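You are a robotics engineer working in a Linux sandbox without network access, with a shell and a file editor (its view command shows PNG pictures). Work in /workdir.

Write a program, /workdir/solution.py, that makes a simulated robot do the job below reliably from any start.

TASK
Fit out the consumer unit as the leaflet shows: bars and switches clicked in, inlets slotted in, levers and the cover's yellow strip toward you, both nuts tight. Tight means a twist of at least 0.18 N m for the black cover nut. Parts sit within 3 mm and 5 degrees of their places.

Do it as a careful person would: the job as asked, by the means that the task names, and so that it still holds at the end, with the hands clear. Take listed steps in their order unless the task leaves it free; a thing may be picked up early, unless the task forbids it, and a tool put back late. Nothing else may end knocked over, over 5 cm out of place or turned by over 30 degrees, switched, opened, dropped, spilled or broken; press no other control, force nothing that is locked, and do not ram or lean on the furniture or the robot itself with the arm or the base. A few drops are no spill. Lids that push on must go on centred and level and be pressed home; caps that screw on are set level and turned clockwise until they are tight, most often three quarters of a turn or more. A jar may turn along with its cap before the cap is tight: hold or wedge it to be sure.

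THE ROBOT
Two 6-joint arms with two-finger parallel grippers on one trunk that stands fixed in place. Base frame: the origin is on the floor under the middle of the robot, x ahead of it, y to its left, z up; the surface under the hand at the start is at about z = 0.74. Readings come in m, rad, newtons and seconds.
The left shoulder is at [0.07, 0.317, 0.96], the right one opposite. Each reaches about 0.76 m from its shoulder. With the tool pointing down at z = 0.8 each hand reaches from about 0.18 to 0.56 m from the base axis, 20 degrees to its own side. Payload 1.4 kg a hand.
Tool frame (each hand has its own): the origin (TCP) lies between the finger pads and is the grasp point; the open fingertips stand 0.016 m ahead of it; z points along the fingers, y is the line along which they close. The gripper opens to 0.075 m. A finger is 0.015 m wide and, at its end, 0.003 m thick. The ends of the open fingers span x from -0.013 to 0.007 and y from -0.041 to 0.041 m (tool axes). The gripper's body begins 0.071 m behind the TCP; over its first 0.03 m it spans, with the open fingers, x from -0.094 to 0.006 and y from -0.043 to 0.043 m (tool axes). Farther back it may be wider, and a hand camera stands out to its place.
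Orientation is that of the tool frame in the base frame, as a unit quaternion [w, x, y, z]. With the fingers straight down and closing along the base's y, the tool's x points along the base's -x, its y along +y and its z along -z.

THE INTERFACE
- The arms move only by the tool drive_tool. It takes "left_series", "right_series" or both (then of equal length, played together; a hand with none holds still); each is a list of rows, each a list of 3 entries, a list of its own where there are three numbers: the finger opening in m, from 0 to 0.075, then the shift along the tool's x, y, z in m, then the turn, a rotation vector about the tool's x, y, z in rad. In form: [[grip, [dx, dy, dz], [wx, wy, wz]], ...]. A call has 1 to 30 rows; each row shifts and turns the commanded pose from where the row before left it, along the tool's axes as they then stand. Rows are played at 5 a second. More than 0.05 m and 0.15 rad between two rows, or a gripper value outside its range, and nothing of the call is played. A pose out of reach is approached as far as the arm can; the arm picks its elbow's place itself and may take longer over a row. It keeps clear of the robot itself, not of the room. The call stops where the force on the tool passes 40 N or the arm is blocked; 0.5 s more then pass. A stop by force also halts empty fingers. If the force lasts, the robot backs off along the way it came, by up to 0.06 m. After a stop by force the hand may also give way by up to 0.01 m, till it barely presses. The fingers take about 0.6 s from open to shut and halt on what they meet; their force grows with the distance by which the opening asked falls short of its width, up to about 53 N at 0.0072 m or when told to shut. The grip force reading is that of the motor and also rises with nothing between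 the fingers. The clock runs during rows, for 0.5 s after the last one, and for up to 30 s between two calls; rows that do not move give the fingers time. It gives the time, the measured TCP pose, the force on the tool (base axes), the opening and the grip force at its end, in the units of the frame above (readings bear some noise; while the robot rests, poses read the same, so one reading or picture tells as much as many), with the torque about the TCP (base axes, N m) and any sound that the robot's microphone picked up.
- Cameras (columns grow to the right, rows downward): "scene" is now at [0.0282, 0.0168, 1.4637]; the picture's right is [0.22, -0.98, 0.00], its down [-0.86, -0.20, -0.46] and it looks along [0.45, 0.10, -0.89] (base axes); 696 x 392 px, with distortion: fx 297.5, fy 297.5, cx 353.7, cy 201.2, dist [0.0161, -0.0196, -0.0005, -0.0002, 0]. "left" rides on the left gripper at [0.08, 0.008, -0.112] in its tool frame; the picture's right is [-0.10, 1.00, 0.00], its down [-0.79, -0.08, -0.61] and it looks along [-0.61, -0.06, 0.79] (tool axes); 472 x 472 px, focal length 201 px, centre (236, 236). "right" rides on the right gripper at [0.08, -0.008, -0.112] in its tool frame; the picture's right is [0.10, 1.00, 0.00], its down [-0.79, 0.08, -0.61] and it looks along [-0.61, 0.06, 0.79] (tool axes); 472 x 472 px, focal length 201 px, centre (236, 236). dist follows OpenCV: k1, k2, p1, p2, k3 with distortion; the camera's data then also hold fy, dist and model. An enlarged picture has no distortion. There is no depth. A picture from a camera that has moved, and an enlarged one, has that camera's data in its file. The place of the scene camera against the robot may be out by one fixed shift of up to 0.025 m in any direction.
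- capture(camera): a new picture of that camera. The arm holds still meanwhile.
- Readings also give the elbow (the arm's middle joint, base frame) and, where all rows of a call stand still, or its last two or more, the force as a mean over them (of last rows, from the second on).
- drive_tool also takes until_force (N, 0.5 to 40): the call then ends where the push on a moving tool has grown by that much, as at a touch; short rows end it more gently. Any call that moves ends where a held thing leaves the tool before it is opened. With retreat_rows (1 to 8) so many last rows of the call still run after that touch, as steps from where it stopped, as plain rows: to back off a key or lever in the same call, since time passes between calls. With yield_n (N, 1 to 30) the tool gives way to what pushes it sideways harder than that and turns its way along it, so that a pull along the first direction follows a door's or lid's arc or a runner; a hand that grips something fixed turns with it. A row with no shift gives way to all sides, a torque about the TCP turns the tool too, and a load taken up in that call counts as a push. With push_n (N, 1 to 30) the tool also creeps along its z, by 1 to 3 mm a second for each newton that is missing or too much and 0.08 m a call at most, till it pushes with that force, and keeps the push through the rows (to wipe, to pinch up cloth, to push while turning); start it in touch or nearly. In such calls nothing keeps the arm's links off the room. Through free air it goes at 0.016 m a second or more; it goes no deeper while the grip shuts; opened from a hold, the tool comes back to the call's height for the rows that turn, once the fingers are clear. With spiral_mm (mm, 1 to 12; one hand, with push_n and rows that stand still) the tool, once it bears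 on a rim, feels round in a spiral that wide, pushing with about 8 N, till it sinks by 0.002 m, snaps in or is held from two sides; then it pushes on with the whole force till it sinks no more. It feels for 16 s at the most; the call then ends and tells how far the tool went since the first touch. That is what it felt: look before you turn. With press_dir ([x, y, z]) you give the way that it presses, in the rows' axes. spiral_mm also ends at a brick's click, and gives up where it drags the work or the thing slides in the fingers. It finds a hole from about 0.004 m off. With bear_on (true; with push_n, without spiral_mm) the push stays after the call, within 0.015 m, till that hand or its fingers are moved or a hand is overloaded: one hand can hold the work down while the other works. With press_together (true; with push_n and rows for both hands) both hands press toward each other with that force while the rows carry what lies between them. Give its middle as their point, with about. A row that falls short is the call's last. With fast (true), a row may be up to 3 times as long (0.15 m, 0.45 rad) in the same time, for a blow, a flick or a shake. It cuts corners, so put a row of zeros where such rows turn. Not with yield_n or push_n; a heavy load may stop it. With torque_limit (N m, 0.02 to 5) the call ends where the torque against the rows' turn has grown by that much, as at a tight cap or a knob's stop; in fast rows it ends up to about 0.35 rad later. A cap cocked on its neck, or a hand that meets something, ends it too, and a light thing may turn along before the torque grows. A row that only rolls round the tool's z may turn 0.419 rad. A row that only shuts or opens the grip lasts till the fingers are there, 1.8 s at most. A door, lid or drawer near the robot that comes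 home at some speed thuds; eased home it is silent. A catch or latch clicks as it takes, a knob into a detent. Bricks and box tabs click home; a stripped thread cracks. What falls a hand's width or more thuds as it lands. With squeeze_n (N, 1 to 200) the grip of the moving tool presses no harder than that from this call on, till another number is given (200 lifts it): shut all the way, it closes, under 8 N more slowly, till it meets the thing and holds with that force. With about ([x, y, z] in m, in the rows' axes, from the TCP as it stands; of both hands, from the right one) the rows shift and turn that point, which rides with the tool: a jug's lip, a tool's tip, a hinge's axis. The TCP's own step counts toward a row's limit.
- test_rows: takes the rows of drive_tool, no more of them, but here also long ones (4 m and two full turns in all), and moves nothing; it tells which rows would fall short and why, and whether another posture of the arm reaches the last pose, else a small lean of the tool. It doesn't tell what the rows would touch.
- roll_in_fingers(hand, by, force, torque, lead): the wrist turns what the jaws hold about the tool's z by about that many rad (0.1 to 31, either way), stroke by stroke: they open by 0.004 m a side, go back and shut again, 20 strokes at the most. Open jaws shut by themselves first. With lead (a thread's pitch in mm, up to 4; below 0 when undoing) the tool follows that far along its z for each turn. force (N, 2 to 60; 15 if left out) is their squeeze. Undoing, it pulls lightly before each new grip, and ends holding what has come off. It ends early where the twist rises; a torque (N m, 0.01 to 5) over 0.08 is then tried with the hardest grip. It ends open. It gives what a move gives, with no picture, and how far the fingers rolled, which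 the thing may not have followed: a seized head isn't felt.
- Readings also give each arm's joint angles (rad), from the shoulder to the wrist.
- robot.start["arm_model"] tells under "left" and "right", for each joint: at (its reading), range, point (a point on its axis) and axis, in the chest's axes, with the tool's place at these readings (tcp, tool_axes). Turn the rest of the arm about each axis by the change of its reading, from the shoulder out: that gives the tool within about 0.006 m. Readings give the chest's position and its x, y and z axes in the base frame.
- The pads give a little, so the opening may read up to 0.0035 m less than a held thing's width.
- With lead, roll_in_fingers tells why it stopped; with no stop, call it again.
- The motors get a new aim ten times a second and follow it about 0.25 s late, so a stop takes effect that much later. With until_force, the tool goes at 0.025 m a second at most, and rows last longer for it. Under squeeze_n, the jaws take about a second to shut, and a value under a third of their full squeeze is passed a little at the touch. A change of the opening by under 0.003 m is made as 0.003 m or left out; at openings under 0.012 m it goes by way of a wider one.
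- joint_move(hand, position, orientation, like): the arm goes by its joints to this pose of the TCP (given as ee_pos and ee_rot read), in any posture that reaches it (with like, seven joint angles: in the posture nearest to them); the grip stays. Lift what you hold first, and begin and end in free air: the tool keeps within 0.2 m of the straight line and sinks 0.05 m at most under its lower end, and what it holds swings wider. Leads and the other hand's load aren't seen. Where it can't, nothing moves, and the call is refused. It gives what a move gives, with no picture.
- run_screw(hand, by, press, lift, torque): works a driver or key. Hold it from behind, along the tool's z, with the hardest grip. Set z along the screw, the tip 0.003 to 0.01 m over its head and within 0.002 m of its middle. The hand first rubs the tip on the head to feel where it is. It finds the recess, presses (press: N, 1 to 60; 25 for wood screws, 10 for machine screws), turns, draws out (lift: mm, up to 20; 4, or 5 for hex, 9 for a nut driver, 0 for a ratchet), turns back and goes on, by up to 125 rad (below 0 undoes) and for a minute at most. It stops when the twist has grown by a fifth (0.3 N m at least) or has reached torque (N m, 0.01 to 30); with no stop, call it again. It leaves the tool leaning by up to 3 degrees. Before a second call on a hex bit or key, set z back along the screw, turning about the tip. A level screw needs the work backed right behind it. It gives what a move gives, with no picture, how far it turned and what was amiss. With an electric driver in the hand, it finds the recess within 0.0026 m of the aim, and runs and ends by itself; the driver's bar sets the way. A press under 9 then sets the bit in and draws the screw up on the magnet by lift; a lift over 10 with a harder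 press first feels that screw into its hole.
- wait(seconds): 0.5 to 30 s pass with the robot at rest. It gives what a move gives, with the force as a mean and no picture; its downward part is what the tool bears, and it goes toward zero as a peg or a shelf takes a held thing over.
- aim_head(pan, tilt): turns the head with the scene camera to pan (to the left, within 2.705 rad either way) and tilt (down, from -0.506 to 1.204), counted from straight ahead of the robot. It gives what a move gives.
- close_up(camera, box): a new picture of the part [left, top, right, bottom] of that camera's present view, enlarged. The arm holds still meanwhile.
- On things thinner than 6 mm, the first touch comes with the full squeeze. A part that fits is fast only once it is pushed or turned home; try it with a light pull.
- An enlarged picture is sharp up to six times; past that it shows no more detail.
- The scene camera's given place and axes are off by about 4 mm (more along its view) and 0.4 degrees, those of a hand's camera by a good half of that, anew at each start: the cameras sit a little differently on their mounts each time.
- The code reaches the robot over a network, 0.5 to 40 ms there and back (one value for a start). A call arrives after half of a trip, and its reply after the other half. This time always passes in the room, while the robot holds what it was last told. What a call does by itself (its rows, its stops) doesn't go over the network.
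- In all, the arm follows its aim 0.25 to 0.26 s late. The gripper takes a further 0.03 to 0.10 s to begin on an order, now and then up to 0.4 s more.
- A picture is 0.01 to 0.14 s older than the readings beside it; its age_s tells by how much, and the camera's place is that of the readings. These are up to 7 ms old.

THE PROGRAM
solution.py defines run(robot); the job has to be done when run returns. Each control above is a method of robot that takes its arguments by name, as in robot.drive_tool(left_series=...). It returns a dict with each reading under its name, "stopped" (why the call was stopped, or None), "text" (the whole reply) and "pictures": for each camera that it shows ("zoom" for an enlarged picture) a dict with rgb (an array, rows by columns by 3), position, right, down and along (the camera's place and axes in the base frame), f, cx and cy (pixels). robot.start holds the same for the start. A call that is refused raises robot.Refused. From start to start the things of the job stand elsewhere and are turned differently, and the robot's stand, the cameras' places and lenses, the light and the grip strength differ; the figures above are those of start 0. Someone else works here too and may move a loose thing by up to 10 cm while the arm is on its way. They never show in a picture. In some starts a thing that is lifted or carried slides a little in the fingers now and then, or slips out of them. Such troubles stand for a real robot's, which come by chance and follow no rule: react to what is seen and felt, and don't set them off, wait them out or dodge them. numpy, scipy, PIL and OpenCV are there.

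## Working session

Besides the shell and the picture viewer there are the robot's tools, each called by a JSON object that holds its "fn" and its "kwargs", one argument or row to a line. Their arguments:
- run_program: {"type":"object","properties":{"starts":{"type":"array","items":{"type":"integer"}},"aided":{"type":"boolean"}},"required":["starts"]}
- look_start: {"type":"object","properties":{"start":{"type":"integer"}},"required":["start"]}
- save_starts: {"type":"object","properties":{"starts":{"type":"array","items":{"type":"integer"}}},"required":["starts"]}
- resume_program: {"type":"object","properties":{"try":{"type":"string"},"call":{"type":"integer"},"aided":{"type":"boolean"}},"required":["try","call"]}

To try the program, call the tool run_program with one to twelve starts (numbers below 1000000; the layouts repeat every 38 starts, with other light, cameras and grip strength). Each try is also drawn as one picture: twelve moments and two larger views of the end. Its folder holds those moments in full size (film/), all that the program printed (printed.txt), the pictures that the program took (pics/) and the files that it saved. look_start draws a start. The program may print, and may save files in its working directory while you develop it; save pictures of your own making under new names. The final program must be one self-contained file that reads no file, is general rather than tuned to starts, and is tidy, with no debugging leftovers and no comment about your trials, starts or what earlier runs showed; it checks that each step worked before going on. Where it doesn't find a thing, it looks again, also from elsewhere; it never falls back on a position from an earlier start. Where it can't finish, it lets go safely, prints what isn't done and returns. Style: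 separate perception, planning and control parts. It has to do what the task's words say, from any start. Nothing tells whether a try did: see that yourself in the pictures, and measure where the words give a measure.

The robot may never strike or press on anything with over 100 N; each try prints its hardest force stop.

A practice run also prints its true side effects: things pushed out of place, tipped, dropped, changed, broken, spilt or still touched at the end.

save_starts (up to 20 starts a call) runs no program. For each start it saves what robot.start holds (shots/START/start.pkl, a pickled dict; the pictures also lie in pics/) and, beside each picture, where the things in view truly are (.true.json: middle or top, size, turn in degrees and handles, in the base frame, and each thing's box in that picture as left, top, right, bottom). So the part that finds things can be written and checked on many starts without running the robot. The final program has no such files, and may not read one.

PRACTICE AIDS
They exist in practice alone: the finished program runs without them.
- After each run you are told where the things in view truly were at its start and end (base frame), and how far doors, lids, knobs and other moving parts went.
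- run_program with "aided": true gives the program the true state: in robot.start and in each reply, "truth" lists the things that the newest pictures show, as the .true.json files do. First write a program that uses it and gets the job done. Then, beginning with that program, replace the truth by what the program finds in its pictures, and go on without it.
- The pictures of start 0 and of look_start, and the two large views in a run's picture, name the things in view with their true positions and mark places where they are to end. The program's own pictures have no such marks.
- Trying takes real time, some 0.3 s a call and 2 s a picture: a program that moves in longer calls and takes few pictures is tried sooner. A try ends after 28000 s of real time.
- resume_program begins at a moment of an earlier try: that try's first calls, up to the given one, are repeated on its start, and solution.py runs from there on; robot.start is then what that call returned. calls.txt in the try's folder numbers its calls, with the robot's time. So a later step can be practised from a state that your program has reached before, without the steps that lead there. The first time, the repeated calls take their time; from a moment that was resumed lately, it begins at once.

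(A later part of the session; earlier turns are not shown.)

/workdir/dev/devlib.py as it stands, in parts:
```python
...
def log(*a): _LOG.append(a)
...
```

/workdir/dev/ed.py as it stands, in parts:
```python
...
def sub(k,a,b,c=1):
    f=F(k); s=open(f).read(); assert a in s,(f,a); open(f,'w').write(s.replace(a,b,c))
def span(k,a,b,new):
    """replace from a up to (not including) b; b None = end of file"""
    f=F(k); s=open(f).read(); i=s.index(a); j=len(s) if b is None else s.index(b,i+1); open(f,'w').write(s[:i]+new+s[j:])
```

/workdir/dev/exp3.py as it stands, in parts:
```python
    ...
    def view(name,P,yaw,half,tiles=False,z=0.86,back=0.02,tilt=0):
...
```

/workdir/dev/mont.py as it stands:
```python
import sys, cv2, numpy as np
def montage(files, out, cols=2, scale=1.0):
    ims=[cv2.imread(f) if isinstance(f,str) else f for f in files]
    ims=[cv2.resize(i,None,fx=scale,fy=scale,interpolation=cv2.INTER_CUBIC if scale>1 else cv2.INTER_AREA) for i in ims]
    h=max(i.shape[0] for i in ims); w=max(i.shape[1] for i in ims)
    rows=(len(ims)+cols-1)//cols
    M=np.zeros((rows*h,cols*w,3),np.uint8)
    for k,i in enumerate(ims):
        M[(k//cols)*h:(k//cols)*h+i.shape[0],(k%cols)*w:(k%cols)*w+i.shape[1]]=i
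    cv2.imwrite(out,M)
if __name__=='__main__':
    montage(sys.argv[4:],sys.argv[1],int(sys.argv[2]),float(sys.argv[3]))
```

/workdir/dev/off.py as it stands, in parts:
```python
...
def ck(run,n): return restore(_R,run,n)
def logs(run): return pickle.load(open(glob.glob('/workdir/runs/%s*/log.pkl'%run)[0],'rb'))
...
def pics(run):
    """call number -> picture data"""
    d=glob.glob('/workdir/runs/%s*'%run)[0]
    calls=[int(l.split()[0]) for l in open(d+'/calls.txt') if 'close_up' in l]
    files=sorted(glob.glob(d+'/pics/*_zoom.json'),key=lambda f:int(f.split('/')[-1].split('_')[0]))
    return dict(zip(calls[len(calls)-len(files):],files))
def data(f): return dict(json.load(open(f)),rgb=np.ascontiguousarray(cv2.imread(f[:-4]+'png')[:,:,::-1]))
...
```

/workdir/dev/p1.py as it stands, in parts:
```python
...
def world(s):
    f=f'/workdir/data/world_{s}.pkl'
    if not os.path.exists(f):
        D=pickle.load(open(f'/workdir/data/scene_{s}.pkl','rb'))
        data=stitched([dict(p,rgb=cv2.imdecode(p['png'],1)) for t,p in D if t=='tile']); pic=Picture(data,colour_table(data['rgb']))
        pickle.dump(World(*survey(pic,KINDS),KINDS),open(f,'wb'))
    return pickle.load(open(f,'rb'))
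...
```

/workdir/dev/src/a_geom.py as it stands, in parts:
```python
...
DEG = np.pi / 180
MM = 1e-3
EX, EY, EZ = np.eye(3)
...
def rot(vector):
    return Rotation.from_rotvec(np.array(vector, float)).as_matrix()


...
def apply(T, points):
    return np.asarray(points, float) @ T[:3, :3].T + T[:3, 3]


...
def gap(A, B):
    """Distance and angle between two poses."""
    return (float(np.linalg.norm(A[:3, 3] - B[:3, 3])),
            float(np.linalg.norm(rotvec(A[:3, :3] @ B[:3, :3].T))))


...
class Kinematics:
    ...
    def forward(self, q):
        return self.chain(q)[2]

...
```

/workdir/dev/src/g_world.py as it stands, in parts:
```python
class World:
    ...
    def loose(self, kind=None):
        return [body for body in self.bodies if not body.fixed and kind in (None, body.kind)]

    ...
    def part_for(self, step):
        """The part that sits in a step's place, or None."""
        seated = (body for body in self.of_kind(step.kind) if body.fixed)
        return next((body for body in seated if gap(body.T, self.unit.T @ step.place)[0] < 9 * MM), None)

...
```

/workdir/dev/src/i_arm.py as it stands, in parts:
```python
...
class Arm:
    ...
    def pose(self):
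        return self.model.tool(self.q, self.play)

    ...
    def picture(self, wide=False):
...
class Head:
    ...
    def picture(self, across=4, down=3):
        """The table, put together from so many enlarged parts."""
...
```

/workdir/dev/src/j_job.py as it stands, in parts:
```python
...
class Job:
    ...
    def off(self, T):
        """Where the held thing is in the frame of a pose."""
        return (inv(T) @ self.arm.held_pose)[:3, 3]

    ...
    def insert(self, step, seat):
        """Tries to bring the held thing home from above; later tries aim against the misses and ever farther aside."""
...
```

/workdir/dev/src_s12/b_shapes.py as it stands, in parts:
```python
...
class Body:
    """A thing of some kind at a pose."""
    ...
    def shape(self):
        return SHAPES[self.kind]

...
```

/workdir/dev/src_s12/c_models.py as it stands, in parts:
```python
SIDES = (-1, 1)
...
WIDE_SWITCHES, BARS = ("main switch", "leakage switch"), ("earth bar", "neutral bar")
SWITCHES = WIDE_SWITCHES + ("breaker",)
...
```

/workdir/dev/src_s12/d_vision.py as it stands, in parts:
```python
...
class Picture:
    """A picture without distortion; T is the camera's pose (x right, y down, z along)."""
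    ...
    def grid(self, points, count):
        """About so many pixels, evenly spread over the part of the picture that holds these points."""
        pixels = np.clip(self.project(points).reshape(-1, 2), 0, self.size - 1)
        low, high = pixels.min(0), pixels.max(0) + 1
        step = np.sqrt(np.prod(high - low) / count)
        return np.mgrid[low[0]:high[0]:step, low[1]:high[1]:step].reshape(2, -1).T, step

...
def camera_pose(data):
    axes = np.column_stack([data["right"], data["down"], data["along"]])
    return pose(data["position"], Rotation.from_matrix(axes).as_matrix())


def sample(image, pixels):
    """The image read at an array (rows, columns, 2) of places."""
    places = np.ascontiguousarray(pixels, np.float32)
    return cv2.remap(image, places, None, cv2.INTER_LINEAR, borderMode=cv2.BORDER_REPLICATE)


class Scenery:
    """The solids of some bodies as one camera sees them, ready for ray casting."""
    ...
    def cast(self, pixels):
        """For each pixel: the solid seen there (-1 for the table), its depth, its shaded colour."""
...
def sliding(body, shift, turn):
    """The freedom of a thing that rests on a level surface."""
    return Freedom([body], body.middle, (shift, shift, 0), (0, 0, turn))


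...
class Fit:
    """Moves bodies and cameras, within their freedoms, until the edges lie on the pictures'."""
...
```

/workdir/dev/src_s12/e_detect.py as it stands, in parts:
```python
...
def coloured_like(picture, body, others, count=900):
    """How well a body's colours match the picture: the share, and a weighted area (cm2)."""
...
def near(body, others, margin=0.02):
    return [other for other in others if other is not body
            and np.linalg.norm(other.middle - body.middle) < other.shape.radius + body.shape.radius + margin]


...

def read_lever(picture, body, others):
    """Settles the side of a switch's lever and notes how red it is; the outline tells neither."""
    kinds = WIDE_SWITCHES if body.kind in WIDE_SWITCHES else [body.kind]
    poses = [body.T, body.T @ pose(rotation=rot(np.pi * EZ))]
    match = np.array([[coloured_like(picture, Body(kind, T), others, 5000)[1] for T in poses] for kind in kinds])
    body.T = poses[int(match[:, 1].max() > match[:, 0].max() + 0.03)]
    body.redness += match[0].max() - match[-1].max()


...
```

```bash
cd /workdir/runs && for s in 105 102 90 110 86 81; do echo "== $s"; grep -B1 "  bend " 049_start$s/log.txt | grep -v "^--" | grep -v seen | paste - - | cut -c1-220 | awk '{$1="";print}' | head -24; done | cut -c1-190 | head -60; cat /workdir/dev/mv.sh
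```

```text
== 105
 look #2 r (0.85,1558) corr [ 0.5 -2.2 0.3] 2.0 24 bend 1.79 46.93 [0.0 0.0 0.0 0.0 0.0 0.0 0.0 0.0 0.0 0.0 0.0 0.0]
 look #3 r (0.83,1786) corr [-0.1 -1.8 -2.6] 0.4 27 bend 0.21 15.58 [-0.9 0.2 -0.9 -0.1 -0.5 1.2 -0.7 0.1 -0.7 -0.1 -0.4 0.9]
 look #4 r (0.82,725) corr [-1.4 -0.6 -1.9] 0.2 31 bend 0.74 7.82 [-0.8 0.4 -0.7 -0.0 -1.3 0.4 -0.6 0.3 -0.5 -0.0 -1.0 0.3]
 look #5 r (0.85,1546) corr [-0.9 1.8 -0.6] 0.2 36 bend 0.59 5.95 [-1.7 0.7 -1.1 -0.1 -1.5 2.2 1.3 -0.6 -0.5 -0.2 -2.4 -2.3]
 look #6 r (0.89,1298) corr [-0.0 3.6 -2.7] 0.4 41 bend 1.53 4.74 [-1.4 -1.5 -0.6 -0.1 -4.8 0.0 0.4 -0.2 -1.3 -0.4 1.3 0.9]
 look #7 r (0.88,1475) corr [-0.7 0.0 -0.4] 0.1 46 bend 1.59 2.70 [-0.8 -1.4 -0.2 -0.4 -4.7 0.1 -0.1 -0.2 -1.2 -0.5 1.6 0.8]
 look #8 l (0.87,1472) corr [ 2.1 14.6 -4.8] 4.7 57 bend 1.53 46.18 [0.0 0.0 0.0 0.0 0.0 0.0 0.0 0.0 0.0 0.0 0.0 0.0]
 look #9 l (0.88,1051) corr [-19.0 -16.7 -1.4] 2.4 61 bend 0.29 15.30 [-14.2 -0.2 0.8 -0.8 5.3 -27.6 -9.9 -0.1 0.6 -0.6 3.7 -19.3]
 look #10 l (0.88,1122) corr [-0.0 -1.7 2.0] 0.3 64 bend 0.96 8.06 [-14.4 -0.1 0.1 -0.4 7.4 -27.0 -10.1 -0.0 0.1 -0.2 5.1 -18.9]
 look #11 l (0.87,1164) corr [-2.9 -3.7 1.1] 0.5 68 bend 0.60 5.55 [-17.0 -0.1 0.2 -0.2 7.5 -33.2 -7.3 0.8 -0.0 -0.1 6.5 -10.5]
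 look #12 l (0.85,941) corr [2.0 0.6 0.5] 0.3 71 bend 1.45 3.78 [-19.1 -1.3 0.5 -0.6 8.9 -34.1 -5.1 0.7 -0.0 -0.3 6.0 -8.3]
 look #13 l (0.88,1272) corr [1.4 1.6 0.4] 0.1 76 bend 1.83 3.53 [-20.3 -1.4 0.5 -0.5 8.1 -35.1 -2.5 0.7 0.1 -0.3 5.2 -7.6]
== 102
 look #2 r (0.81,1999) corr [ 5.4 14.6 -3.0] 1.9 34 bend 1.06 47.09 [0.0 0.0 0.0 0.0 0.0 0.0 0.0 0.0 0.0 0.0 0.0 0.0]
 look #3 r (0.82,1274) corr [-1.4 0.2 0.3] 0.3 37 bend 0.27 13.86 [-1.2 0.2 -0.4 -0.4 -1.7 1.6 -0.9 0.1 -0.3 -0.3 -1.2 1.1]
 look #4 r (0.86,1129) corr [ 0.4 -0.5 -2.3] 0.3 41 bend 0.74 7.81 [-1.4 0.6 -0.2 0.2 -2.4 1.3 -1.0 0.4 -0.1 0.1 -1.7 0.9]
 look #5 r (0.83,1025) corr [0.6 1.1 1.0] 0.1 45 bend 0.53 5.69 [-1.2 0.9 0.0 -0.2 -3.2 3.1 -1.4 -0.3 -0.5 -0.1 -0.4 -2.1]
 look #6 r (0.84,1328) corr [ 0.9 2.0 -1.5] 0.3 51 bend 1.53 4.95 [-1.5 0.1 0.0 -0.4 -3.5 2.2 -1.3 -0.4 -0.6 -0.2 -0.2 -0.7]
 look #7 r (0.83,1482) corr [-0.2 -0.6 -0.4] 0.2 55 bend 0.64 3.11 [-2.2 -0.1 -0.1 -0.7 -2.6 0.7 -0.2 -0.2 -0.3 0.0 -1.2 2.2]
 look #8 r (0.82,1129) corr [ 0.1 -0.6 -0.2] 0.1 57 bend 0.27 3.05 [-2.5 0.0 -0.2 -0.8 -2.6 0.8 -0.4 -0.1 -0.5 -0.1 -1.0 0.3]
 look #9 r (0.85,979) corr [ 0.2 -0.2 0.2] 0.0 60 bend 2.14 3.00 [-2.5 0.0 -0.2 -0.7 -2.8 1.1 -0.4 -0.1 -0.5 -0.1 -1.0 0.2]
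 look #10 l (0.87,1695) corr [ 5.7 20.9 -4.2] 1.1 70 bend 1.69 46.48 [0.0 0.0 0.0 0.0 0.0 0.0 0.0 0.0 0.0 0.0 0.0 0.0]
 look #11 l (0.89,676) corr [ 0.6 -5.2 2.4] 0.4 73 bend 0.34 15.07 [-1.5 -0.8 0.7 -0.4 0.2 0.4 -1.0 -0.5 0.4 -0.2 0.1 0.3]
 look #12 l (0.80,561) corr [ 1.4 1.3 -0.1] 0.1 78 bend 0.61 7.39 [-0.4 -0.9 0.6 -0.4 0.1 0.6 -2.2 -0.9 0.4 -0.3 -0.1 -1.0]
 look #13 l (0.84,1292) corr [ 1.2 1.3 -3.2] 0.6 81 bend 1.44 4.95 [-0.9 -2.6 0.2 -0.3 -1.4 1.8 -1.4 -1.0 0.1 -0.2 -0.5 -0.9]
 look #14 l (0.90,1338) corr [ 1.2 -1.6 0.5] 0.4 85 bend 1.83 4.30 [-2.4 -1.6 -0.7 0.6 -1.4 3.3 -1.7 -0.9 0.3 0.0 -1.4 -1.7]
 look #15 l (0.88,1867) corr [-1.0 -0.5 -0.4] 0.2 90 bend 1.63 3.22 [-2.4 -1.3 -0.5 0.6 -2.7 2.5 -0.9 -0.8 0.3 0.1 -1.8 -1.4]
 look #16 l (0.86,1718) corr [ 0.1 -0.1 0.3] 0.1 93 bend 0.59 2.83 [-2.2 -1.0 -0.4 0.9 -2.6 1.8 -1.1 -0.8 0.0 0.0 -1.4 -0.9]
== 90
 look #2 r (0.86,1756) corr [15.0 18.5 -3.4] 2.9 34 bend 1.07 46.92 [0.0 0.0 0.0 0.0 0.0 0.0 0.0 0.0 0.0 0.0 0.0 0.0]
 look #3 r (0.86,1257) corr [ 0.6 -0.1 0.4] 0.3 37 bend 0.27 13.27 [ 0.9 -0.5 -0.4 0.1 -1.5 0.6 0.6 -0.3 -0.3 0.1 -1.0 0.4]
 look #4 r (0.88,1225) corr [ 1.4 -0.8 -0.6] 0.1 41 bend 0.72 7.14 [ 0.8 -0.2 -0.2 0.4 -1.6 1.3 0.6 -0.1 -0.1 0.3 -1.1 0.8]
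 look #5 r (0.85,1605) corr [-0.0 1.0 -0.6] 0.1 44 bend 0.61 5.30 [ 0.9 0.1 -0.5 0.3 -0.8 3.4 0.2 -0.7 0.3 0.5 -2.5 -2.2]
 look #6 r (0.88,902) corr [ 1.0 1.7 -0.3] 0.4 50 bend 1.72 4.71 [ 0.8 -0.3 -1.0 -0.1 -0.4 2.6 -0.2 -0.8 0.3 0.4 -2.6 -1.6]
 look #7 r (0.86,740) corr [-0.7 0.7 -0.4] 0.2 53 bend 1.54 3.02 [ 1.0 -0.9 -1.1 -0.1 -0.4 2.8 -0.7 -0.8 0.3 0.3 -2.8 -1.2]
 look #8 l (0.87,2194) corr [12.9 26.6 -2.9] 5.1 62 bend 1.70 46.48 [0.0 0.0 0.0 0.0 0.0 0.0 0.0 0.0 0.0 0.0 0.0 0.0]
 look #9 l (0.89,1424) corr [-14.7 -0.5 3.5] 0.6 66 bend 0.32 15.28 [-15.2 0.4 1.7 1.2 -0.2 -2.6 -10.1 0.3 1.1 0.8 -0.2 -1.7]
 look #10 l (0.91,1135) corr [ 3.1 -4.3 1.0] 0.3 71 bend 0.35 6.58 [-14.8 1.1 1.1 1.4 -0.7 -4.0 -10.8 1.0 0.8 0.9 -0.5 -0.6]
 look #11 l (0.83,991) corr [-0.4 2.0 0.6] 0.2 74 bend 0.77 4.85 [-15.1 1.6 0.2 1.6 -0.4 -3.0 -10.2 0.3 -0.1 1.1 0.3 -2.8]
 look #12 l (0.87,1364) corr [-2.2 -1.0 0.4] 0.2 79 bend 0.61 3.84 [-18.8 0.8 -0.2 1.5 -0.1 -4.8 -4.4 1.5 -0.2 0.5 1.0 -0.6]
 look #13 l (0.86,1961) corr [-1.1 0.3 -1.5] 0.3 82 bend 1.63 3.46 [-18.3 1.5 0.5 1.6 -2.8 -7.8 -4.3 1.9 -0.5 0.6 3.0 0.2]
== 110
 look #3 r (0.88,1848) corr [17.0 -9.3 -2.2] 1.8 36 bend 1.06 46.38 [0.0 0.0 0.0 0.0 0.0 0.0 0.0 0.0 0.0 0.0 0.0 0.0]
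 look #4 r (0.87,1095) corr [ 0.8 -1.1 -0.6] 0.1 40 bend 0.24 13.27 [ 0.7 -0.8 -0.3 -0.0 -0.1 0.2 0.5 -0.6 -0.2 -0.0 -0.1 0.1]
 look #5 r (0.85,1564) corr [ 3.2 -0.7 -1.4] 0.3 44 bend 0.71 7.19 [-0.3 0.1 0.1 0.5 0.6 -0.2 -0.2 0.1 0.1 0.3 0.4 -0.2]
 look #6 r (0.88,1034) corr [ 0.1 0.8 -0.6] 0.3 48 bend 0.60 5.19 [-0.7 0.1 -0.0 0.5 1.3 0.2 0.4 -0.2 0.2 0.2 -0.6 -0.3]
 look #7 r (0.88,1152) corr [ 0.3 -0.3 0.6] 0.3 53 bend 1.54 4.23 [-0.4 0.5 0.0 0.8 2.1 -0.3 -0.0 -0.3 0.3 0.1 -1.2 -0.5]
 look #8 r (0.89,1050) corr [-0.5 -0.0 -0.4] 0.0 57 bend 1.77 2.86 [ 0.0 0.5 0.1 0.7 2.2 0.1 -0.2 -0.4 0.2 0.0 -1.2 -0.8]
 look #9 l (0.89,1763) corr [19.2 -3.9 -1.9] 4.8 68 bend 1.70 46.48 [0.0 0.0 0.0 0.0 0.0 0.0 0.0 0.0 0.0 0.0 0.0 0.0]
 look #10 l (0.86,1391) corr [-13.6 9.2 2.2] 1.0 72 bend 0.30 15.29 [-12.6 0.7 1.2 -0.1 0.8 12.5 -8.9 0.5 0.9 -0.0 0.6 8.8]
 look #11 l (0.88,1272) corr [ 1.2 -2.4 -0.6] 0.5 75 bend 1.50 6.98 [-13.2 0.9 1.1 0.3 0.6 12.8 -9.3 0.6 0.7 0.2 0.5 9.0]
 look #12 l (0.91,817) corr [-0.3 0.3 5.3] 0.7 80 bend 1.45 6.34 [-14.2 1.1 0.6 1.2 6.1 12.8 -10.0 0.8 0.4 0.8 4.3 9.0]
 look #13 l (0.90,1425) corr [-2.3 1.5 -1.3] 0.2 83 bend 0.62 4.59 [-19.1 2.1 0.4 1.8 6.3 12.9 -2.8 -0.5 0.9 0.7 1.3 8.7]
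 look #14 l (0.90,1716) corr [ 0.7 -0.8 -0.0] 0.2 87 bend 0.35 2.79 [-18.8 2.0 0.3 2.2 7.5 13.3 -2.2 -0.8 1.2 0.9 1.9 8.5]
== 86
 look #2 r (0.86,1503) corr [ 19.5 -22.2 -4.3] 4.0 23 bend 1.07 47.09 [0.0 0.0 0.0 0.0 0.0 0.0 0.0 0.0 0.0 0.0 0.0 0.0]
 look #3 r (0.88,1234) corr [-13.4 4.8 -4.0] 1.1 26 bend 0.26 13.82 [-8.6 -1.8 -0.4 -0.5 3.1 13.4 -6.1 -1.3 -0.3 -0.4 2.2 9.6]
 look #4 r (0.91,1322) corr [ 3.5 -0.3 1.7] 0.8 31 bend 0.74 7.85 [-9.1 -1.2 -0.7 0.5 5.7 14.5 -6.5 -0.9 -0.5 0.4 4.1 10.3]
 look #5 r (0.88,1182) corr [ 1.8 0.4 -1.8] 0.3 36 bend 1.60 5.58 [-8.9 -1.5 -0.8 0.1 5.3 14.6 -6.3 -1.1 -0.6 0.1 3.8 10.4]
#!/bin/bash
# mv.sh RUNGLOB cols scale n...
d=$(ls -d /workdir/runs/$1* | head -1); c=$2; s=$3; shift 3; f=""; for n in "$@"; do f="$f $d/v/$(printf %03d $n).jpg"; done
python3 /workdir/dev/mont.py /tmp/m.png $c $s $f
```

```bash
cd /workdir/dev && ./mv.sh 049_start81 3 0.55 194 197 201 202 205 208; cat src/c_models.py | sed -n 1,118p
```

```text
SIDES = (-1, 1)
UPRIGHT_DISC = (np.pi / 2, 0, 0)

# Places in the unit's frame (mm): x runs along the rail to the right, y away from the robot.
FLOOR, RIM, POST_X, POST_TOP, STUD_TOP = 3.5, 21, 138, 52, 69.5
RAIL_SEAT, PITCH, COVER_SEAT, COVER_TOP = 5.5, 18.2, 22.5, 33
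THREAD_START, STUD_FREE = 60.5, 16.5
BAR_X, BAR_Y = (-80, 0, 80), -66
INLET_X, INLET_Y = (-84, -28, 28, 84), 80.1


def switch_shape(modules, colour):
    """A rail switch standing on its feet, with the lever toward -y."""
    w = 9 * modules - 0.15
    solids = [box(w, 41, (5.6, 44), WHITE), box(w, 22.1, (44, 66), WHITE),
              box(w - 2.1, (-16.7, -10.4), (66, 73), colour), box(w - 2, (-18, 0), (66, 66.4), colour)]
    for s in SIDES:
        foot = (17.8 * s, 41 * s)
        solids.append(Solid([rect(w - 1.5, (20.1 * s, 40 * s), 0), rect(w, foot, 2.5), rect(w, foot, 5.6)], WHITE))
        for x in 18 * (np.arange(modules) - (modules - 1) / 2):
            solids.append(cylinder(x, 32 * s, 3.8, (44, 44.2), STEEL, sharp=False, sides=8))
            solids.append(box((x - 3.9, x + 3.9), (41 * s, 41.2 * s), (20, 30), BLACK))
    if colour == BLUE:
        solids.append(box((4.2, 12.9), (7.2, 16), (66, 67.6), YELLOW))
    return Shape(solids)


def bar_shape(colour):
    solids = [Solid([rect(29, 5.5, 0), rect(30, 6.5, 1), rect(30, 6.5, 16)], colour), box(28, 3.75, (16, 24), BRASS)]
    for x in 9 * (np.arange(6) - 2.5):
        solids.append(cylinder(x, 0, 2.6, (24, 26), STEEL, sharp=False, sides=8))
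        solids.append(cylinder(x, 20, 1.95, (-3.85, 3.85), BLACK, sides=8).moved(turn=UPRIGHT_DISC))
    return Shape(solids, 1.2 * MM)


def inlet_shape():
    return Shape([box(17.3, 6.9, (0, 36), SLATE), box(22, 2, (0, 35), SLATE),
                  cylinder(0, 18, 11.5, (-7.4, 7.4), (190, 180, 170)).moved(turn=UPRIGHT_DISC)], 1.2 * MM)


def nut_shape():
    return Shape([cylinder(0, 0, 12.1, (12.5, 26.4), BLACK), cylinder(0, 0, 9, (0, 2.4), BLACK),
                  cylinder(0, 0, 6.7, (2.4, 12.5), BLACK), cylinder(0, 0, 2.75, (26.4, 26.5), SOOT, sides=8)], MM)


def cover_shape():
    """The cover with its window and the collar round it; the yellow strip lies toward -y."""
    plate, collar = (COVER_TOP - 2.5, COVER_TOP), (COVER_TOP, 46)
    solids = [box(111, (-60, -38), (COVER_TOP, COVER_TOP + 0.2), YELLOW), box(155, (-95, -92), (0, plate[0]), WHITE)]
    for s in SIDES:
        solids += [box(155, (23.5 * s, 95 * s), plate, WHITE), box((111 * s, 155 * s), 23.5, plate, WHITE),
                   box((112 * s, 155 * s), (92, 95), (0, plate[0]), WHITE), box((152 * s, 155 * s), 92, (0, plate[0]), WHITE),
                   box(113.9, (23.5 * s, 26.4 * s), collar, WHITE), box((111 * s, 113.9 * s), 23.5, collar, WHITE),
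                   cylinder(POST_X * s, 0, 3.3, (COVER_TOP, COVER_TOP + 0.05), BLACK, sharp=False, sides=8)]
    return Shape(solids, 2.5 * MM)


def pocket(x, y, half_x, half_y, cheek, top, wall, lead):
    """Two U-shaped guides with a lead-in, which take a part by its ends."""
    levels = ((0, FLOOR), (0, top - lead), (lead, top))
    solids = []
    for s in SIDES:
        end = x + s * (half_x + wall)
        across = (y - half_y - wall, y + half_y + wall)
        solids.append(Solid([rect((x + s * (half_x + d), end), across, z) for d, z in levels], GREY))
        for r in SIDES:
            rings = [rect((x + s * cheek, end), (y + r * (half_y + d), y + r * (half_y + wall)), z) for d, z in levels]
            solids.append(Solid(rings, GREY))
    return solids


def unit_shape():
    solids = [box(155, 95, (0, FLOOR), GREY), box(155, (-95, -92.1), (FLOOR, RIM), GREY),
              box(121, 17.5, (FLOOR, 10.5), STEEL, sharp=False)]
    for s in SIDES:
        stop = [rect((x * s, 118 * s), 22, z) for x, z in ((109.5, FLOOR), (109.5, 25), (112.5, 29.2))]
        solids += [box((152.1 * s, 155 * s), 92.1, (FLOOR, RIM), GREY), Solid(stop, SLATE),
                   box((112 * s, 155 * s), (92.1, 95), (FLOOR, RIM), GREY),
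                   box((155 * s, 177 * s), 11.9, (0, FLOOR), GREY),
                   cylinder(POST_X * s, 0, 7, (FLOOR, POST_TOP), GREY),
                   cylinder(POST_X * s, 0, 2.5, (POST_TOP, STUD_TOP), STEEL, sharp=False, sides=8)]
    for x in BAR_X:
        solids += pocket(x, BAR_Y, 30.3, 6.8, 24.4, 9, 2.7, 2.3)
    for x in INLET_X:
        solids += pocket(x, INLET_Y, 22.3, 2.3, 18.3, 27.2, 3.1, 1.8)
    return Shape(solids, 2.5 * MM)


def finger_shape(side):
    """A finger as its hand's camera sees it, in the tool's axes and with the pad at y = 0."""
    levels = ((-62, -94, 4, 30), (-35, -56, 2.5, 20), (-11, -32.5, 1.3, 8), (15, -6.5, 0, 2.5))
    rings = [[(back, side * inner, z), (5, side * inner, z), (5, side * outer, z), (back, side * (inner + 2), z)][::side]
             for z, back, inner, outer in levels]
    return Shape([Solid(rings[k:k + 2], BLACK, sharp=k == 2) for k in range(3)], MM)


SHAPES = {"finger +": finger_shape(1), "finger -": finger_shape(-1),
          "breaker": switch_shape(1, BLACK), "main switch": switch_shape(2, RED),
          "leakage switch": switch_shape(2, BLUE), "earth bar": bar_shape(GREEN),
          "neutral bar": bar_shape(BLUE), "inlet": inlet_shape(), "nut": nut_shape(),
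          "cover": cover_shape(), "unit": unit_shape(),
          "leaflet": Shape([box(210, (0, 2), (0, 305), WHITE)], 2.5 * MM),
          "trunk": Shape([box((-100, 163), 434, (780, 857), BLACK, False), box((-120, 20), 70, (857, 1400), BLACK)], 1)}
WIDE_SWITCHES, BARS = ("main switch", "leakage switch"), ("earth bar", "neutral bar")
SWITCHES = WIDE_SWITCHES + ("breaker",)
LATCHING = BARS + SWITCHES
WEIGHTS = {"main switch": 2.0, "leakage switch": 2.0, "breaker": 1.1, "earth bar": 0.5, "neutral bar": 0.5,
           "inlet": 0.2, "nut": 0.1, "cover": 2.5}


def resting(kind, up, x=0.0, y=0.0, yaw=0.0):
    """The pose of a thing that rests on the table with this axis up and its middle over x, y."""
    shape = SHAPES[kind]
    R = rot(yaw * EZ) @ Rotation.align_vectors([EZ], [up])[0].as_matrix()
    middle = R @ shape.middle
    return pose((x - middle[0], y - middle[1], TABLE_Z - (shape.corners @ R[2]).min()), R)
```

View /tmp/m.png

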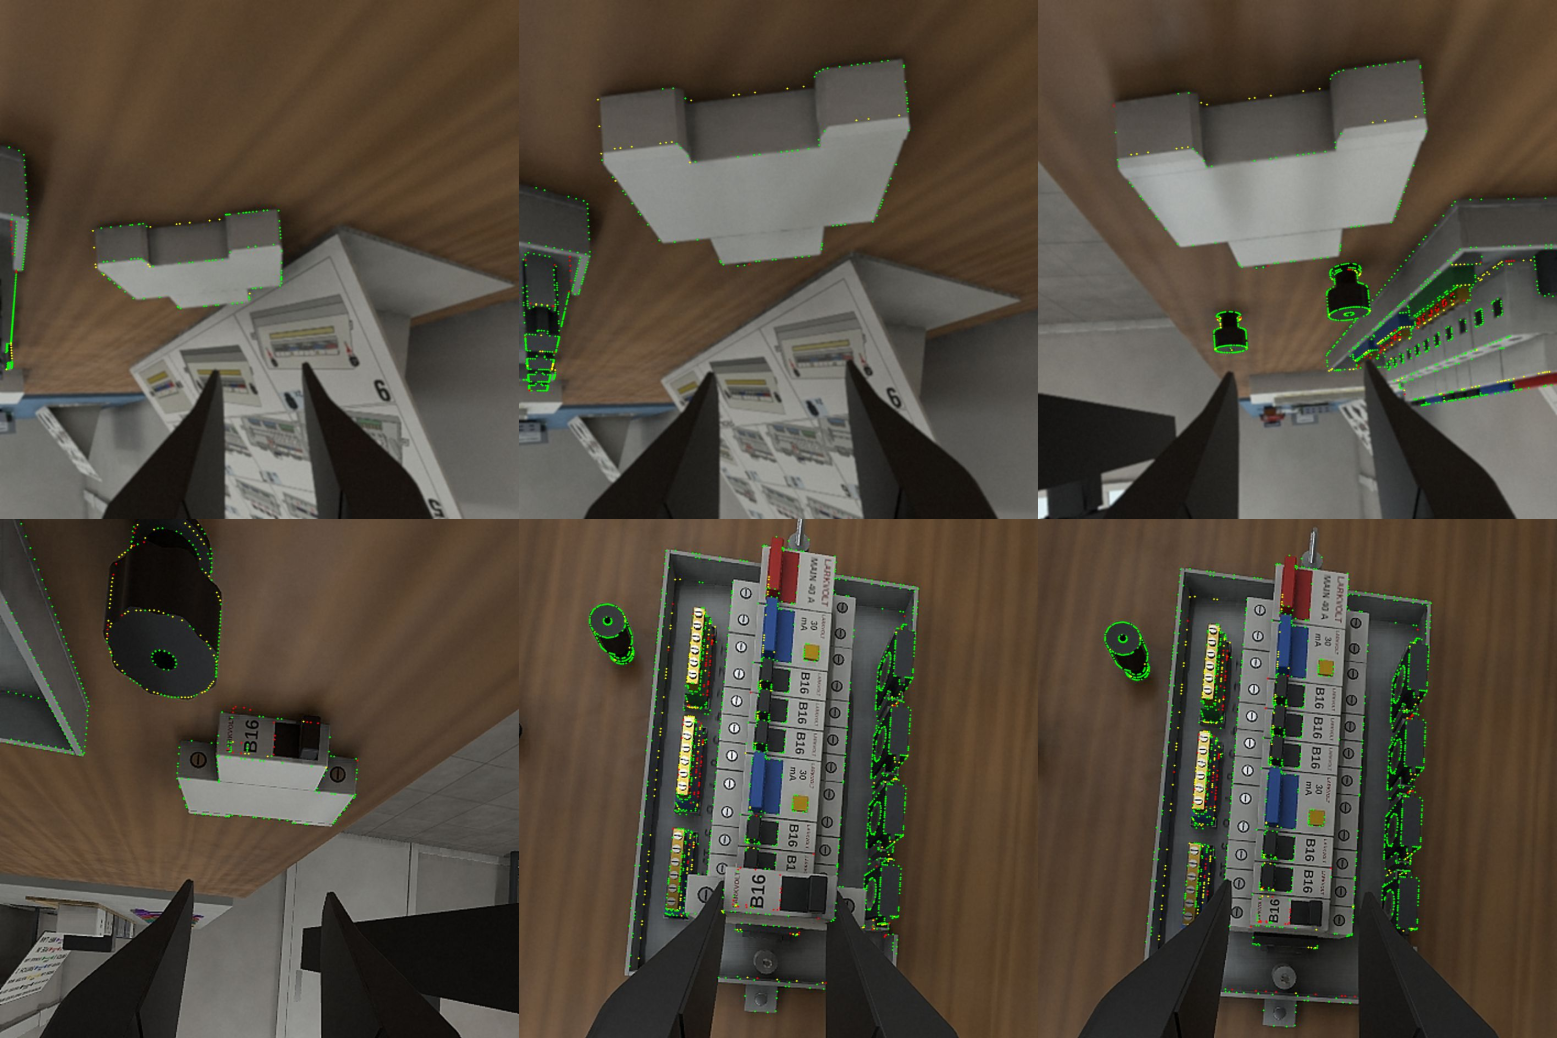

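```bash
cd /workdir/dev && sed -n 1,56p src/e_detect.py; sed -n 102,125p src/e_detect.py; sed -n 1,135p src/d_vision.py; ls ../runs/049_start81/ck | sort -n | tr '\n' ' '
```

```text
# ======================================================================================
# Perception: finding things on the table
# ======================================================================================

USUAL_UPS = {"main switch": (EZ, EX, -EX), "leakage switch": (EZ, EX, -EX),
             "earth bar": (EZ, EY), "neutral bar": (EZ, EY), "leaflet": (rot(25 * DEG * EX) @ EZ,)}
FALLEN_UPS = {"main switch": (EY, -EY), "leakage switch": (EY, -EY), "breaker": (EX, -EX, EY, -EY),
              "earth bar": (EX,), "neutral bar": (EX,), "inlet": (EY,), "nut": (-EZ, unit((0, 1, 0.31)))}


def stitched(tiles):
    """One picture's data from enlarged parts of the same view."""
    f = np.mean([t["f"] for t in tiles])
    low = np.min([-np.array([t["cx"], t["cy"]]) / t["f"] for t in tiles], 0)
    high = np.max([(np.array(t["rgb"].shape[1::-1]) - (t["cx"], t["cy"])) / t["f"] for t in tiles], 0)
    (width, height), (cx, cy) = ((high - low) * f).astype(int), -low * f
    rgb = np.zeros((height, width, 3), np.uint8)
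    for t in tiles:
        k = f / t["f"]
        warp = np.array([[k, 0, cx - 0.5 - k * (t["cx"] + 1.5)], [0, k, cy - 0.5 - k * (t["cy"] + 1.5)]])
        padded = cv2.copyMakeBorder(t["rgb"], 2, 2, 2, 2, cv2.BORDER_REPLICATE)
        cv2.warpAffine(padded, warp, (width, height), rgb, cv2.INTER_LINEAR, cv2.BORDER_TRANSPARENT)
    return dict(tiles[0], rgb=rgb, f=f, cx=cx, cy=cy)


def coloured_like(picture, body, others, count=900):
    """How well a body's colours match the picture: the share, and a weighted area (cm2)."""
    pixels, step = picture.grid(apply(body.T, body.shape.corners), count)
    scenery = Scenery(picture, [body] + list(others))
    solid, depth, shade = scenery.cast(pixels)
    mine = (scenery.body[solid] == 0) & ~scenery.metal[solid]
    due, seen = classify(scenery.colour)[solid[mine]], picture.classes_at(pixels[mine])
    plain = np.isin(due, (LIGHT, DARK))
    shaded = (shade[:, 0] < 0.9 * scenery.colour[solid, 0])[mine]  # a colour may not show on such a face
    match = np.where(due == seen, 1, np.where(plain, 0.4 * np.isin(seen, (LIGHT, DARK)), 0.7 * (shaded & (seen == DARK))))
    area = (100 * step * depth[mine] / picture.f) ** 2
    return match.sum() / (len(match) + 1), float((area * np.where(plain, 2 * match - 1, 4 * match - 1)).sum())


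def interfere(a, b):
    """Whether two bodies would take up the same room."""
    for one, other in ((a, b), (b, a)):
        core = one.shape.middle + 0.7 * (one.shape.points[:60] - one.shape.middle)
        heights = other.shape.planes[..., :3] @ apply(inv(other.T) @ one.T, core).T - other.shape.planes[..., 3:]
        if (heights < 0).all(1).any(0).mean() > 0.15:
            return True
    return False


def near(body, others, margin=0.02):
    return [other for other in others if other is not body
            and np.linalg.norm(other.middle - body.middle) < other.shape.radius + body.shape.radius + margin]



def sort_wide_switches(bodies):
    """Makes the reddest of the wide switches the main one."""
    wide = sorted((body for body in bodies if body.kind in WIDE_SWITCHES), key=lambda body: -body.redness)
    for body, kind in zip(wide, sorted((body.kind for body in wide), key=WIDE_SWITCHES.index)):
        body.kind = kind


class Finder:
    """Searches a picture, laid flat on the table's plane, for the top views of things."""
    CELL = 1.25 * MM
    DIRECTIONS = 8

    def __init__(self, picture, low=(0.05, -0.9), high=(1.25, 0.9)):
        self.picture, self.low = picture, np.array(low)
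        x, y = np.mgrid[low[0]:high[0]:self.CELL, low[1]:high[1]:self.CELL]
        pixels = picture.project(np.dstack([x, y, np.full_like(x, TABLE_Z)])).astype(np.float32)
        self.seen = picture.holds(pixels)
        self.classes = cv2.remap(picture.classes, pixels, None, cv2.INTER_NEAREST, borderValue=DARK)
        self.table = self._table_outline()
        self.on_table = cv2.fillConvexPoly(np.zeros_like(self.classes), self.table, 1)
        flat = cv2.GaussianBlur(np.log(sample(picture.image, pixels) + 12) @ CONTRAST.T.astype(np.float32), (0, 0), 0.6)
        dx, dy = (cv2.Sobel(flat, -1, *order, scale=0.25) for order in ((0, 1), (1, 0)))
        twice, strength = (dx + 1j * dy) ** 2 @ np.ones(3, np.complex64), (dx * dx + dy * dy).sum(2)


# ======================================================================================
# Perception: fitting the models' edges to pictures
# ======================================================================================

# Brightness and two colour differences, from relative changes of red, green and blue.
CONTRAST = np.array([[0.33, 0.34, 0.33], [1.6, -1.6, 0], [0, 1.4, -1.4]])

PALETTE = np.array([WOOD, WHITE, BLUE, GREEN, RED, YELLOW], float)
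WOODEN, LIGHT, DARK = 0, 1, len(PALETTE)


def classify(colours):
    """The palette entry with the nearest hue; DARK for dark shades of white."""
    hue = np.log(colours + 12) @ CONTRAST[1:].T
    nearest = np.linalg.norm(hue[:, None] - np.log(PALETTE + 12) @ CONTRAST[1:].T, axis=2).argmin(1)
    return np.where((nearest == LIGHT) & (colours.mean(1) < 100), DARK, nearest).astype(np.uint8)


def colour_table(rgb):
    """The class of every colour for the camera that took this picture of the wooden table."""
    colours = rgb[::3, ::3].reshape(-1, 3).astype(float)
    _, reddish, yellowish = (np.log(colours + 12) @ CONTRAST.T).T
    wooden = (reddish > 0.3) & (yellowish > 0.25) & (reddish + yellowish > 0.75)
    for _ in range(3):
        gain = WOOD / np.median(colours[wooden], 0)
        wooden = classify(colours * gain) == WOODEN
    return classify((4 * np.indices((64, 64, 64)).reshape(3, -1).T + 1.5) * gain).reshape(64, 64, 64)


class Picture:
    """A picture without distortion; T is the camera's pose (x right, y down, z along)."""

    def __init__(self, data, table, T=None):
        self.rgb, self.table = data["rgb"], table
        self.f = float(data["f"])
        self.centre = np.array([data["cx"], data["cy"]]) - 0.5
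        self.size = np.array(self.rgb.shape[1::-1])
        self.T = camera_pose(data) if T is None else T

    def image(self):
        return self.rgb.astype(np.float32)

    def classes(self):
        return self.table[tuple(np.moveaxis(cv2.medianBlur(self.rgb, 3) // 4, 2, 0))]

    def classes_at(self, pixels):
        cells = np.clip(np.round(pixels), 0, self.size - 1).astype(int)
        return self.classes[cells[..., 1], cells[..., 0]]

    def grid(self, points, count):
        """About so many pixels, evenly spread over the part of the picture that holds these points."""
        pixels = np.clip(self.project(points).reshape(-1, 2), 0, self.size - 1)
        low, high = pixels.min(0), pixels.max(0) + 1
        step = np.sqrt(np.prod(high - low) / count)
        return np.mgrid[low[0]:high[0]:step, low[1]:high[1]:step].reshape(2, -1).T, step

    def pixels(self, local):
        return local[..., :2] / np.maximum(local[..., 2:], 1e-3) * self.f + self.centre

    def project(self, points):
        return self.pixels(apply(inv(self.T), points))

    def rays(self, pixels):
        flat = (np.asarray(pixels, float) - self.centre) / self.f
        return np.concatenate([flat, np.ones_like(flat[..., :1])], -1)

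    def on_level(self, pixels, z):
        rays = self.rays(pixels) @ self.T[:3, :3].T
        return self.T[:3, 3] + rays * ((z - self.T[2, 3]) / rays[..., 2:])

    def holds(self, pixels, border=0):
        return ((pixels >= border) & (pixels <= self.size - 1 - border)).all(-1)


def camera_pose(data):
    axes = np.column_stack([data["right"], data["down"], data["along"]])
    return pose(data["position"], Rotation.from_matrix(axes).as_matrix())


def sample(image, pixels):
    """The image read at an array (rows, columns, 2) of places."""
    places = np.ascontiguousarray(pixels, np.float32)
    return cv2.remap(image, places, None, cv2.INTER_LINEAR, borderMode=cv2.BORDER_REPLICATE)


class Scenery:
    """The solids of some bodies as one camera sees them, ready for ray casting."""

    def __init__(self, picture, bodies):
        self.picture = picture
        planes, corners = [], []
        for body in bodies:
            T = inv(picture.T) @ body.T
            normals = body.shape.planes[..., :3] @ T[:3, :3].T
            planes.append(np.dstack([normals, body.shape.planes[..., 3] + normals @ T[:3, 3]]))
            corners.append(apply(T, body.shape.corners))
        counts = [len(p) for p in planes]
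        self.first = np.cumsum([0] + counts)
        self.body = np.r_[np.repeat(np.arange(len(bodies)), counts), -1]
        self.colour = np.vstack([b.shape.colour for b in bodies] + [WOOD])
        self.metal = (self.colour[:, None] == (BRASS, STEEL)).all(2).any(1)  # metal may look like wood
        self.sharp = np.concatenate([b.shape.sharp for b in bodies] + [[True]])
        self.planes = np.concatenate(planes).astype(np.float32)
        corners = np.concatenate(corners)
        pixels = picture.pixels(corners)
        self.low, self.high = pixels.min(1), pixels.max(1)
        self.in_view = np.flatnonzero((corners[..., 2].max(1) > 0) & (self.high > 0).all(1)
                                      & (self.low < picture.size).all(1))

    def cast(self, pixels):
        """For each pixel: the solid seen there (-1 for the table), its depth, its shaded colour."""
        low, high = self.low[self.in_view], self.high[self.in_view]
        u, v = pixels[:, :1], pixels[:, 1:]
        ray, near = np.nonzero((u >= low[:, 0]) & (u <= high[:, 0]) & (v >= low[:, 1]) & (v <= high[:, 1]))
        near = self.in_view[near]
        planes = self.planes[near]
        slope = (planes[..., :3] @ self.picture.rays(pixels).astype(np.float32)[ray, :, None])[..., 0]
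        reach = planes[..., 3] / np.where(np.abs(slope) < 1e-9, 1e-9, slope)
        entries = np.where(slope < 0, reach, -np.inf)
        face, entry = entries.argmax(1), entries.max(1)
        hits = np.flatnonzero((entry > 0) & (entry <= np.where(slope >= 0, reach, np.inf).min(1)))
        hits = hits[np.argsort(-entry[hits])]
        solid, depth, upward = np.full(len(pixels), -1), np.full(len(pixels), np.inf), np.ones(len(pixels))
        solid[ray[hits]], depth[ray[hits]] = near[hits], entry[hits]
        upward[ray[hits]] = planes[hits, face[hits], :3] @ self.picture.T[2, :3]
        return solid, depth, self.colour[solid] * (0.66 + 0.34 * upward)[:, None]


class Outline:
    """Points on the visible edges of some bodies, with the change of colour due across each."""
    STEP = 1.6  # pixels to either side at which the colours are compared
54.pkl 71.pkl 84.pkl 94.pkl 112.pkl 131.pkl 145.pkl 158.pkl 175.pkl 192.pkl 209.pkl 225.pkl 235.pkl 248.pkl 256.pkl 269.pkl 287.pkl 301.pkl 310.pkl 324.pkl 332.pkl 352.pkl 371.pkl 390.pkl 412.pkl 429.pkl 441.pkl 455.pkl 466.pkl 480.pkl 490.pkl 511.pkl 527.pkl 540.pkl 555.pkl 573.pkl 591.pkl 603.pkl 623.pkl 640.pkl 652.pkl 673.pkl 689.pkl 700.pkl 728.pkl 743.pkl 761.pkl 779.pkl 791.pkl 804.pkl 811.pkl 828.pkl 837.pkl 858.pkl 976.pkl 995.pkl 1002.pkl 
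```

```bash
cd /workdir/dev && cat > /tmp/e.py <<'EOF'
import sys; sys.path.insert(0,'/workdir/dev')
from ed import *
span('e','def read_lever(','def sort_wide','''def both_ways(T):
    return [T, T @ pose(rotation=rot(np.pi * EZ))]


def lever_contrast(picture, body, others):
    """How much darker a switch's nose is where its lever should be than on the other side; 0 if that is not in view."""
    pixels, step = picture.grid(apply(body.T, body.shape.corners[NOSE]), 3000)
    solids = np.array([Scenery(picture, [Body(body.kind, T)] + others).cast(pixels)[0] for T in both_ways(body.T)])
    due, opposite = np.isin(solids, LEVER) & (solids[::-1] == NOSE)
    if min(due.sum(), opposite.sum()) * step ** 2 < 150:
        return 0
    whiteness = np.log(sample(picture.image, pixels[None])[0].min(1) + 12)
    return np.median(whiteness[opposite]) - np.median(whiteness[due])


def read_lever(picture, body, others):
    """Settles the side of a switch's lever and notes how red it is; the outline tells neither."""
    kinds = WIDE_SWITCHES if body.kind in WIDE_SWITCHES else [body.kind]
    poses, contrast = both_ways(body.T), lever_contrast(picture, body, others)
    match = np.array([[coloured_like(picture, Body(kind, T), others, 5000)[1] for T in poses] for kind in kinds])
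    reverse = contrast < 0 if abs(contrast) > CLEAR_CONTRAST else match[:, 1].max() > match[:, 0].max() + 0.03
    body.T = poses[int(reverse)]
    body.redness += match[0].max() - match[-1].max()


''')
sub('e','''

def stitched(''','''CLEAR_CONTRAST = 0.3


def stitched(''')
sub('c','''

def switch_shape(''','''NOSE, LEVER = 1, (2, 3)  # among a switch's solids


def switch_shape(''')
EOF
python3 /tmp/e.py; sed -n 6,16p src/e_detect.py; sed -n 8,16p src/c_models.py; cat > an25.py <<'EOF'
# lever contrast on logged pictures
exec(open('/workdir/dev/off.py').read())
out=[]
for d in sorted(glob.glob('/workdir/runs/04[3459]*')):
    run=d.split('/')[-1]
    if not os.path.exists(d+'/ck') or not glob.glob(d+'/pics/*'): continue
    L=[l for l in logs(run) if l[0]=='look']; P=pics(run); calls=sorted(P)
    for n in sorted(int(x[:-4]) for x in os.listdir(d+'/ck')):
        job,step,*mv=ck(run,n)
        if step.kind not in SWITCHES or job.world.part_for(step): continue
        c=max(k for k in calls if k<=n) if mv else next(k for k in calls if k>n)
        D=data(P[c]); C=camera_pose(D)
        e=[sum(gap(job.arms[l[1]].kinematics.forward(l[2])@job.arms[l[1]].mount,C)) for l in L]; l=L[np.argmin(e)]
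        if min(e)>0.012: continue
        arm=job.arms[l[1]]; pic=Picture(D,arm.colours,l[5]@arm.mount)
        op=arm.opening if mv else .056
        fing=[Body("finger "+nm,l[5]@pose(s*op/2*EY)) for nm,s in zip('-+',SIDES)]
        b=arm.held if mv else min(job.world.loose(),key=lambda b:np.linalg.norm((b.middle-l[5][:3,3])[:2]))
        if b is None or b.kind not in SWITCHES: continue
        if mv: b.T=l[5]@arm.hold
        else: Fit([pic],[b],[sliding(b,3*MM,3*DEG)],fing,(12,6,3))
        oth=near(b,job.world.bodies)+fing; v=lever_contrast(pic,b,oth)
        m=[coloured_like(pic,Body(b.kind,T),oth,5000)[1] for T in both_ways(b.T)]
        out.append((('held' if mv else 'up' if b.T[2,2]>.5 else 'lying',b.kind[:2]),v,m[0]-m[1],run,n))
for g in sorted({o[0] for o in out}):
    v=np.array([o[1] for o in out if o[0]==g]); print(g,len(v),'unseen',(v==0).sum(),*['%.2f'%x for x in np.percentile(v[v!=0],[0,5,50,100])] if v.any() else '')
for o in out:
    if o[1]<0.35 and (o[1] or o[2]<.2): print(o[0],'%.2f %.2f'%o[1:3],*o[3:])
EOF
time python3 an25.py
```

```text
USUAL_UPS = {"main switch": (EZ, EX, -EX), "leakage switch": (EZ, EX, -EX),
             "earth bar": (EZ, EY), "neutral bar": (EZ, EY), "leaflet": (rot(25 * DEG * EX) @ EZ,)}
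FALLEN_UPS = {"main switch": (EY, -EY), "leakage switch": (EY, -EY), "breaker": (EX, -EX, EY, -EY),
              "earth bar": (EX,), "neutral bar": (EX,), "inlet": (EY,), "nut": (-EZ, unit((0, 1, 0.31)))}
CLEAR_CONTRAST = 0.3


def stitched(tiles):
    """One picture's data from enlarged parts of the same view."""
    f = np.mean([t["f"] for t in tiles])
RAIL_SEAT, PITCH, COVER_SEAT, COVER_TOP = 5.5, 18.2, 22.5, 33
THREAD_START, STUD_FREE = 60.5, 16.5
BAR_X, BAR_Y = (-80, 0, 80), -66
INLET_X, INLET_Y = (-84, -28, 28, 84), 80.1
NOSE, LEVER = 1, (2, 3)  # among a switch's solids


def switch_shape(modules, colour):
    """A rail switch standing on its feet, with the lever toward -y."""
('held', 'br') 180 unseen 0 -1.25 0.78 1.28 1.53
('held', 'le') 60 unseen 0 0.69 0.75 1.14 1.44
('held', 'ma') 30 unseen 0 0.76 1.07 1.36 1.64
('lying', 'br') 15 unseen 12 -1.39 -1.14 1.11 1.34
('lying', 'le') 92 unseen 48 -1.12 -0.65 1.01 1.21
('lying', 'ma') 43 unseen 21 1.39 1.41 1.52 1.61
('up', 'br') 283 unseen 1 0.80 0.97 1.28 1.59
('up', 'le') 52 unseen 0 0.95 0.99 1.23 1.42
('up', 'ma') 26 unseen 0 0.99 1.14 1.35 1.50
('lying', 'ma') 0.00 -0.75 043_start64 307
('lying', 'ma') 0.00 -0.06 043_start64 315
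('lying', 'ma') 0.00 -0.05 043_start64 319
('lying', 'ma') 0.00 -2.21 043_start64 337
('lying', 'br') 0.00 -0.09 044_start70 825
('lying', 'br') 0.00 -0.10 044_start70 829
('lying', 'br') 0.00 -0.08 044_start70 833
('lying', 'br') 0.00 -0.01 044_start70 837
('lying', 'le') -1.02 -16.23 044_start75 411
('lying', 'le') -1.12 -15.68 044_start77 596
('lying', 'le') 0.00 0.00 045_start81 497
('lying', 'le') 0.00 -0.12 045_start81 513
('lying', 'le') 0.00 -0.22 045_start81 517
('lying', 'le') 0.00 0.14 045_start81 521
('lying', 'le') 0.00 -0.14 045_start85 471
('lying', 'le') 0.00 -0.21 045_start85 475
('lying', 'le') -0.91 -16.82 045_start85 496
('lying', 'le') 0.00 0.00 045_start86 537
('lying', 'le') 0.00 0.01 049_start102 575
('lying', 'le') 0.00 0.15 049_start81 390
('lying', 'le') 0.00 0.00 049_start81 540
('lying', 'le') 0.00 0.12 049_start81 555
('lying', 'br') 0.00 -0.00 049_start81 728
('lying', 'br') 0.00 -0.05 049_start81 743
('lying', 'br') -1.39 0.71 049_start81 761
('held', 'br') -1.25 -5.02 049_start81 779
('lying', 'le') 0.00 0.00 049_start86 543
real	0m52.576s
user	0m48.562s
sys	0m0.565s
```

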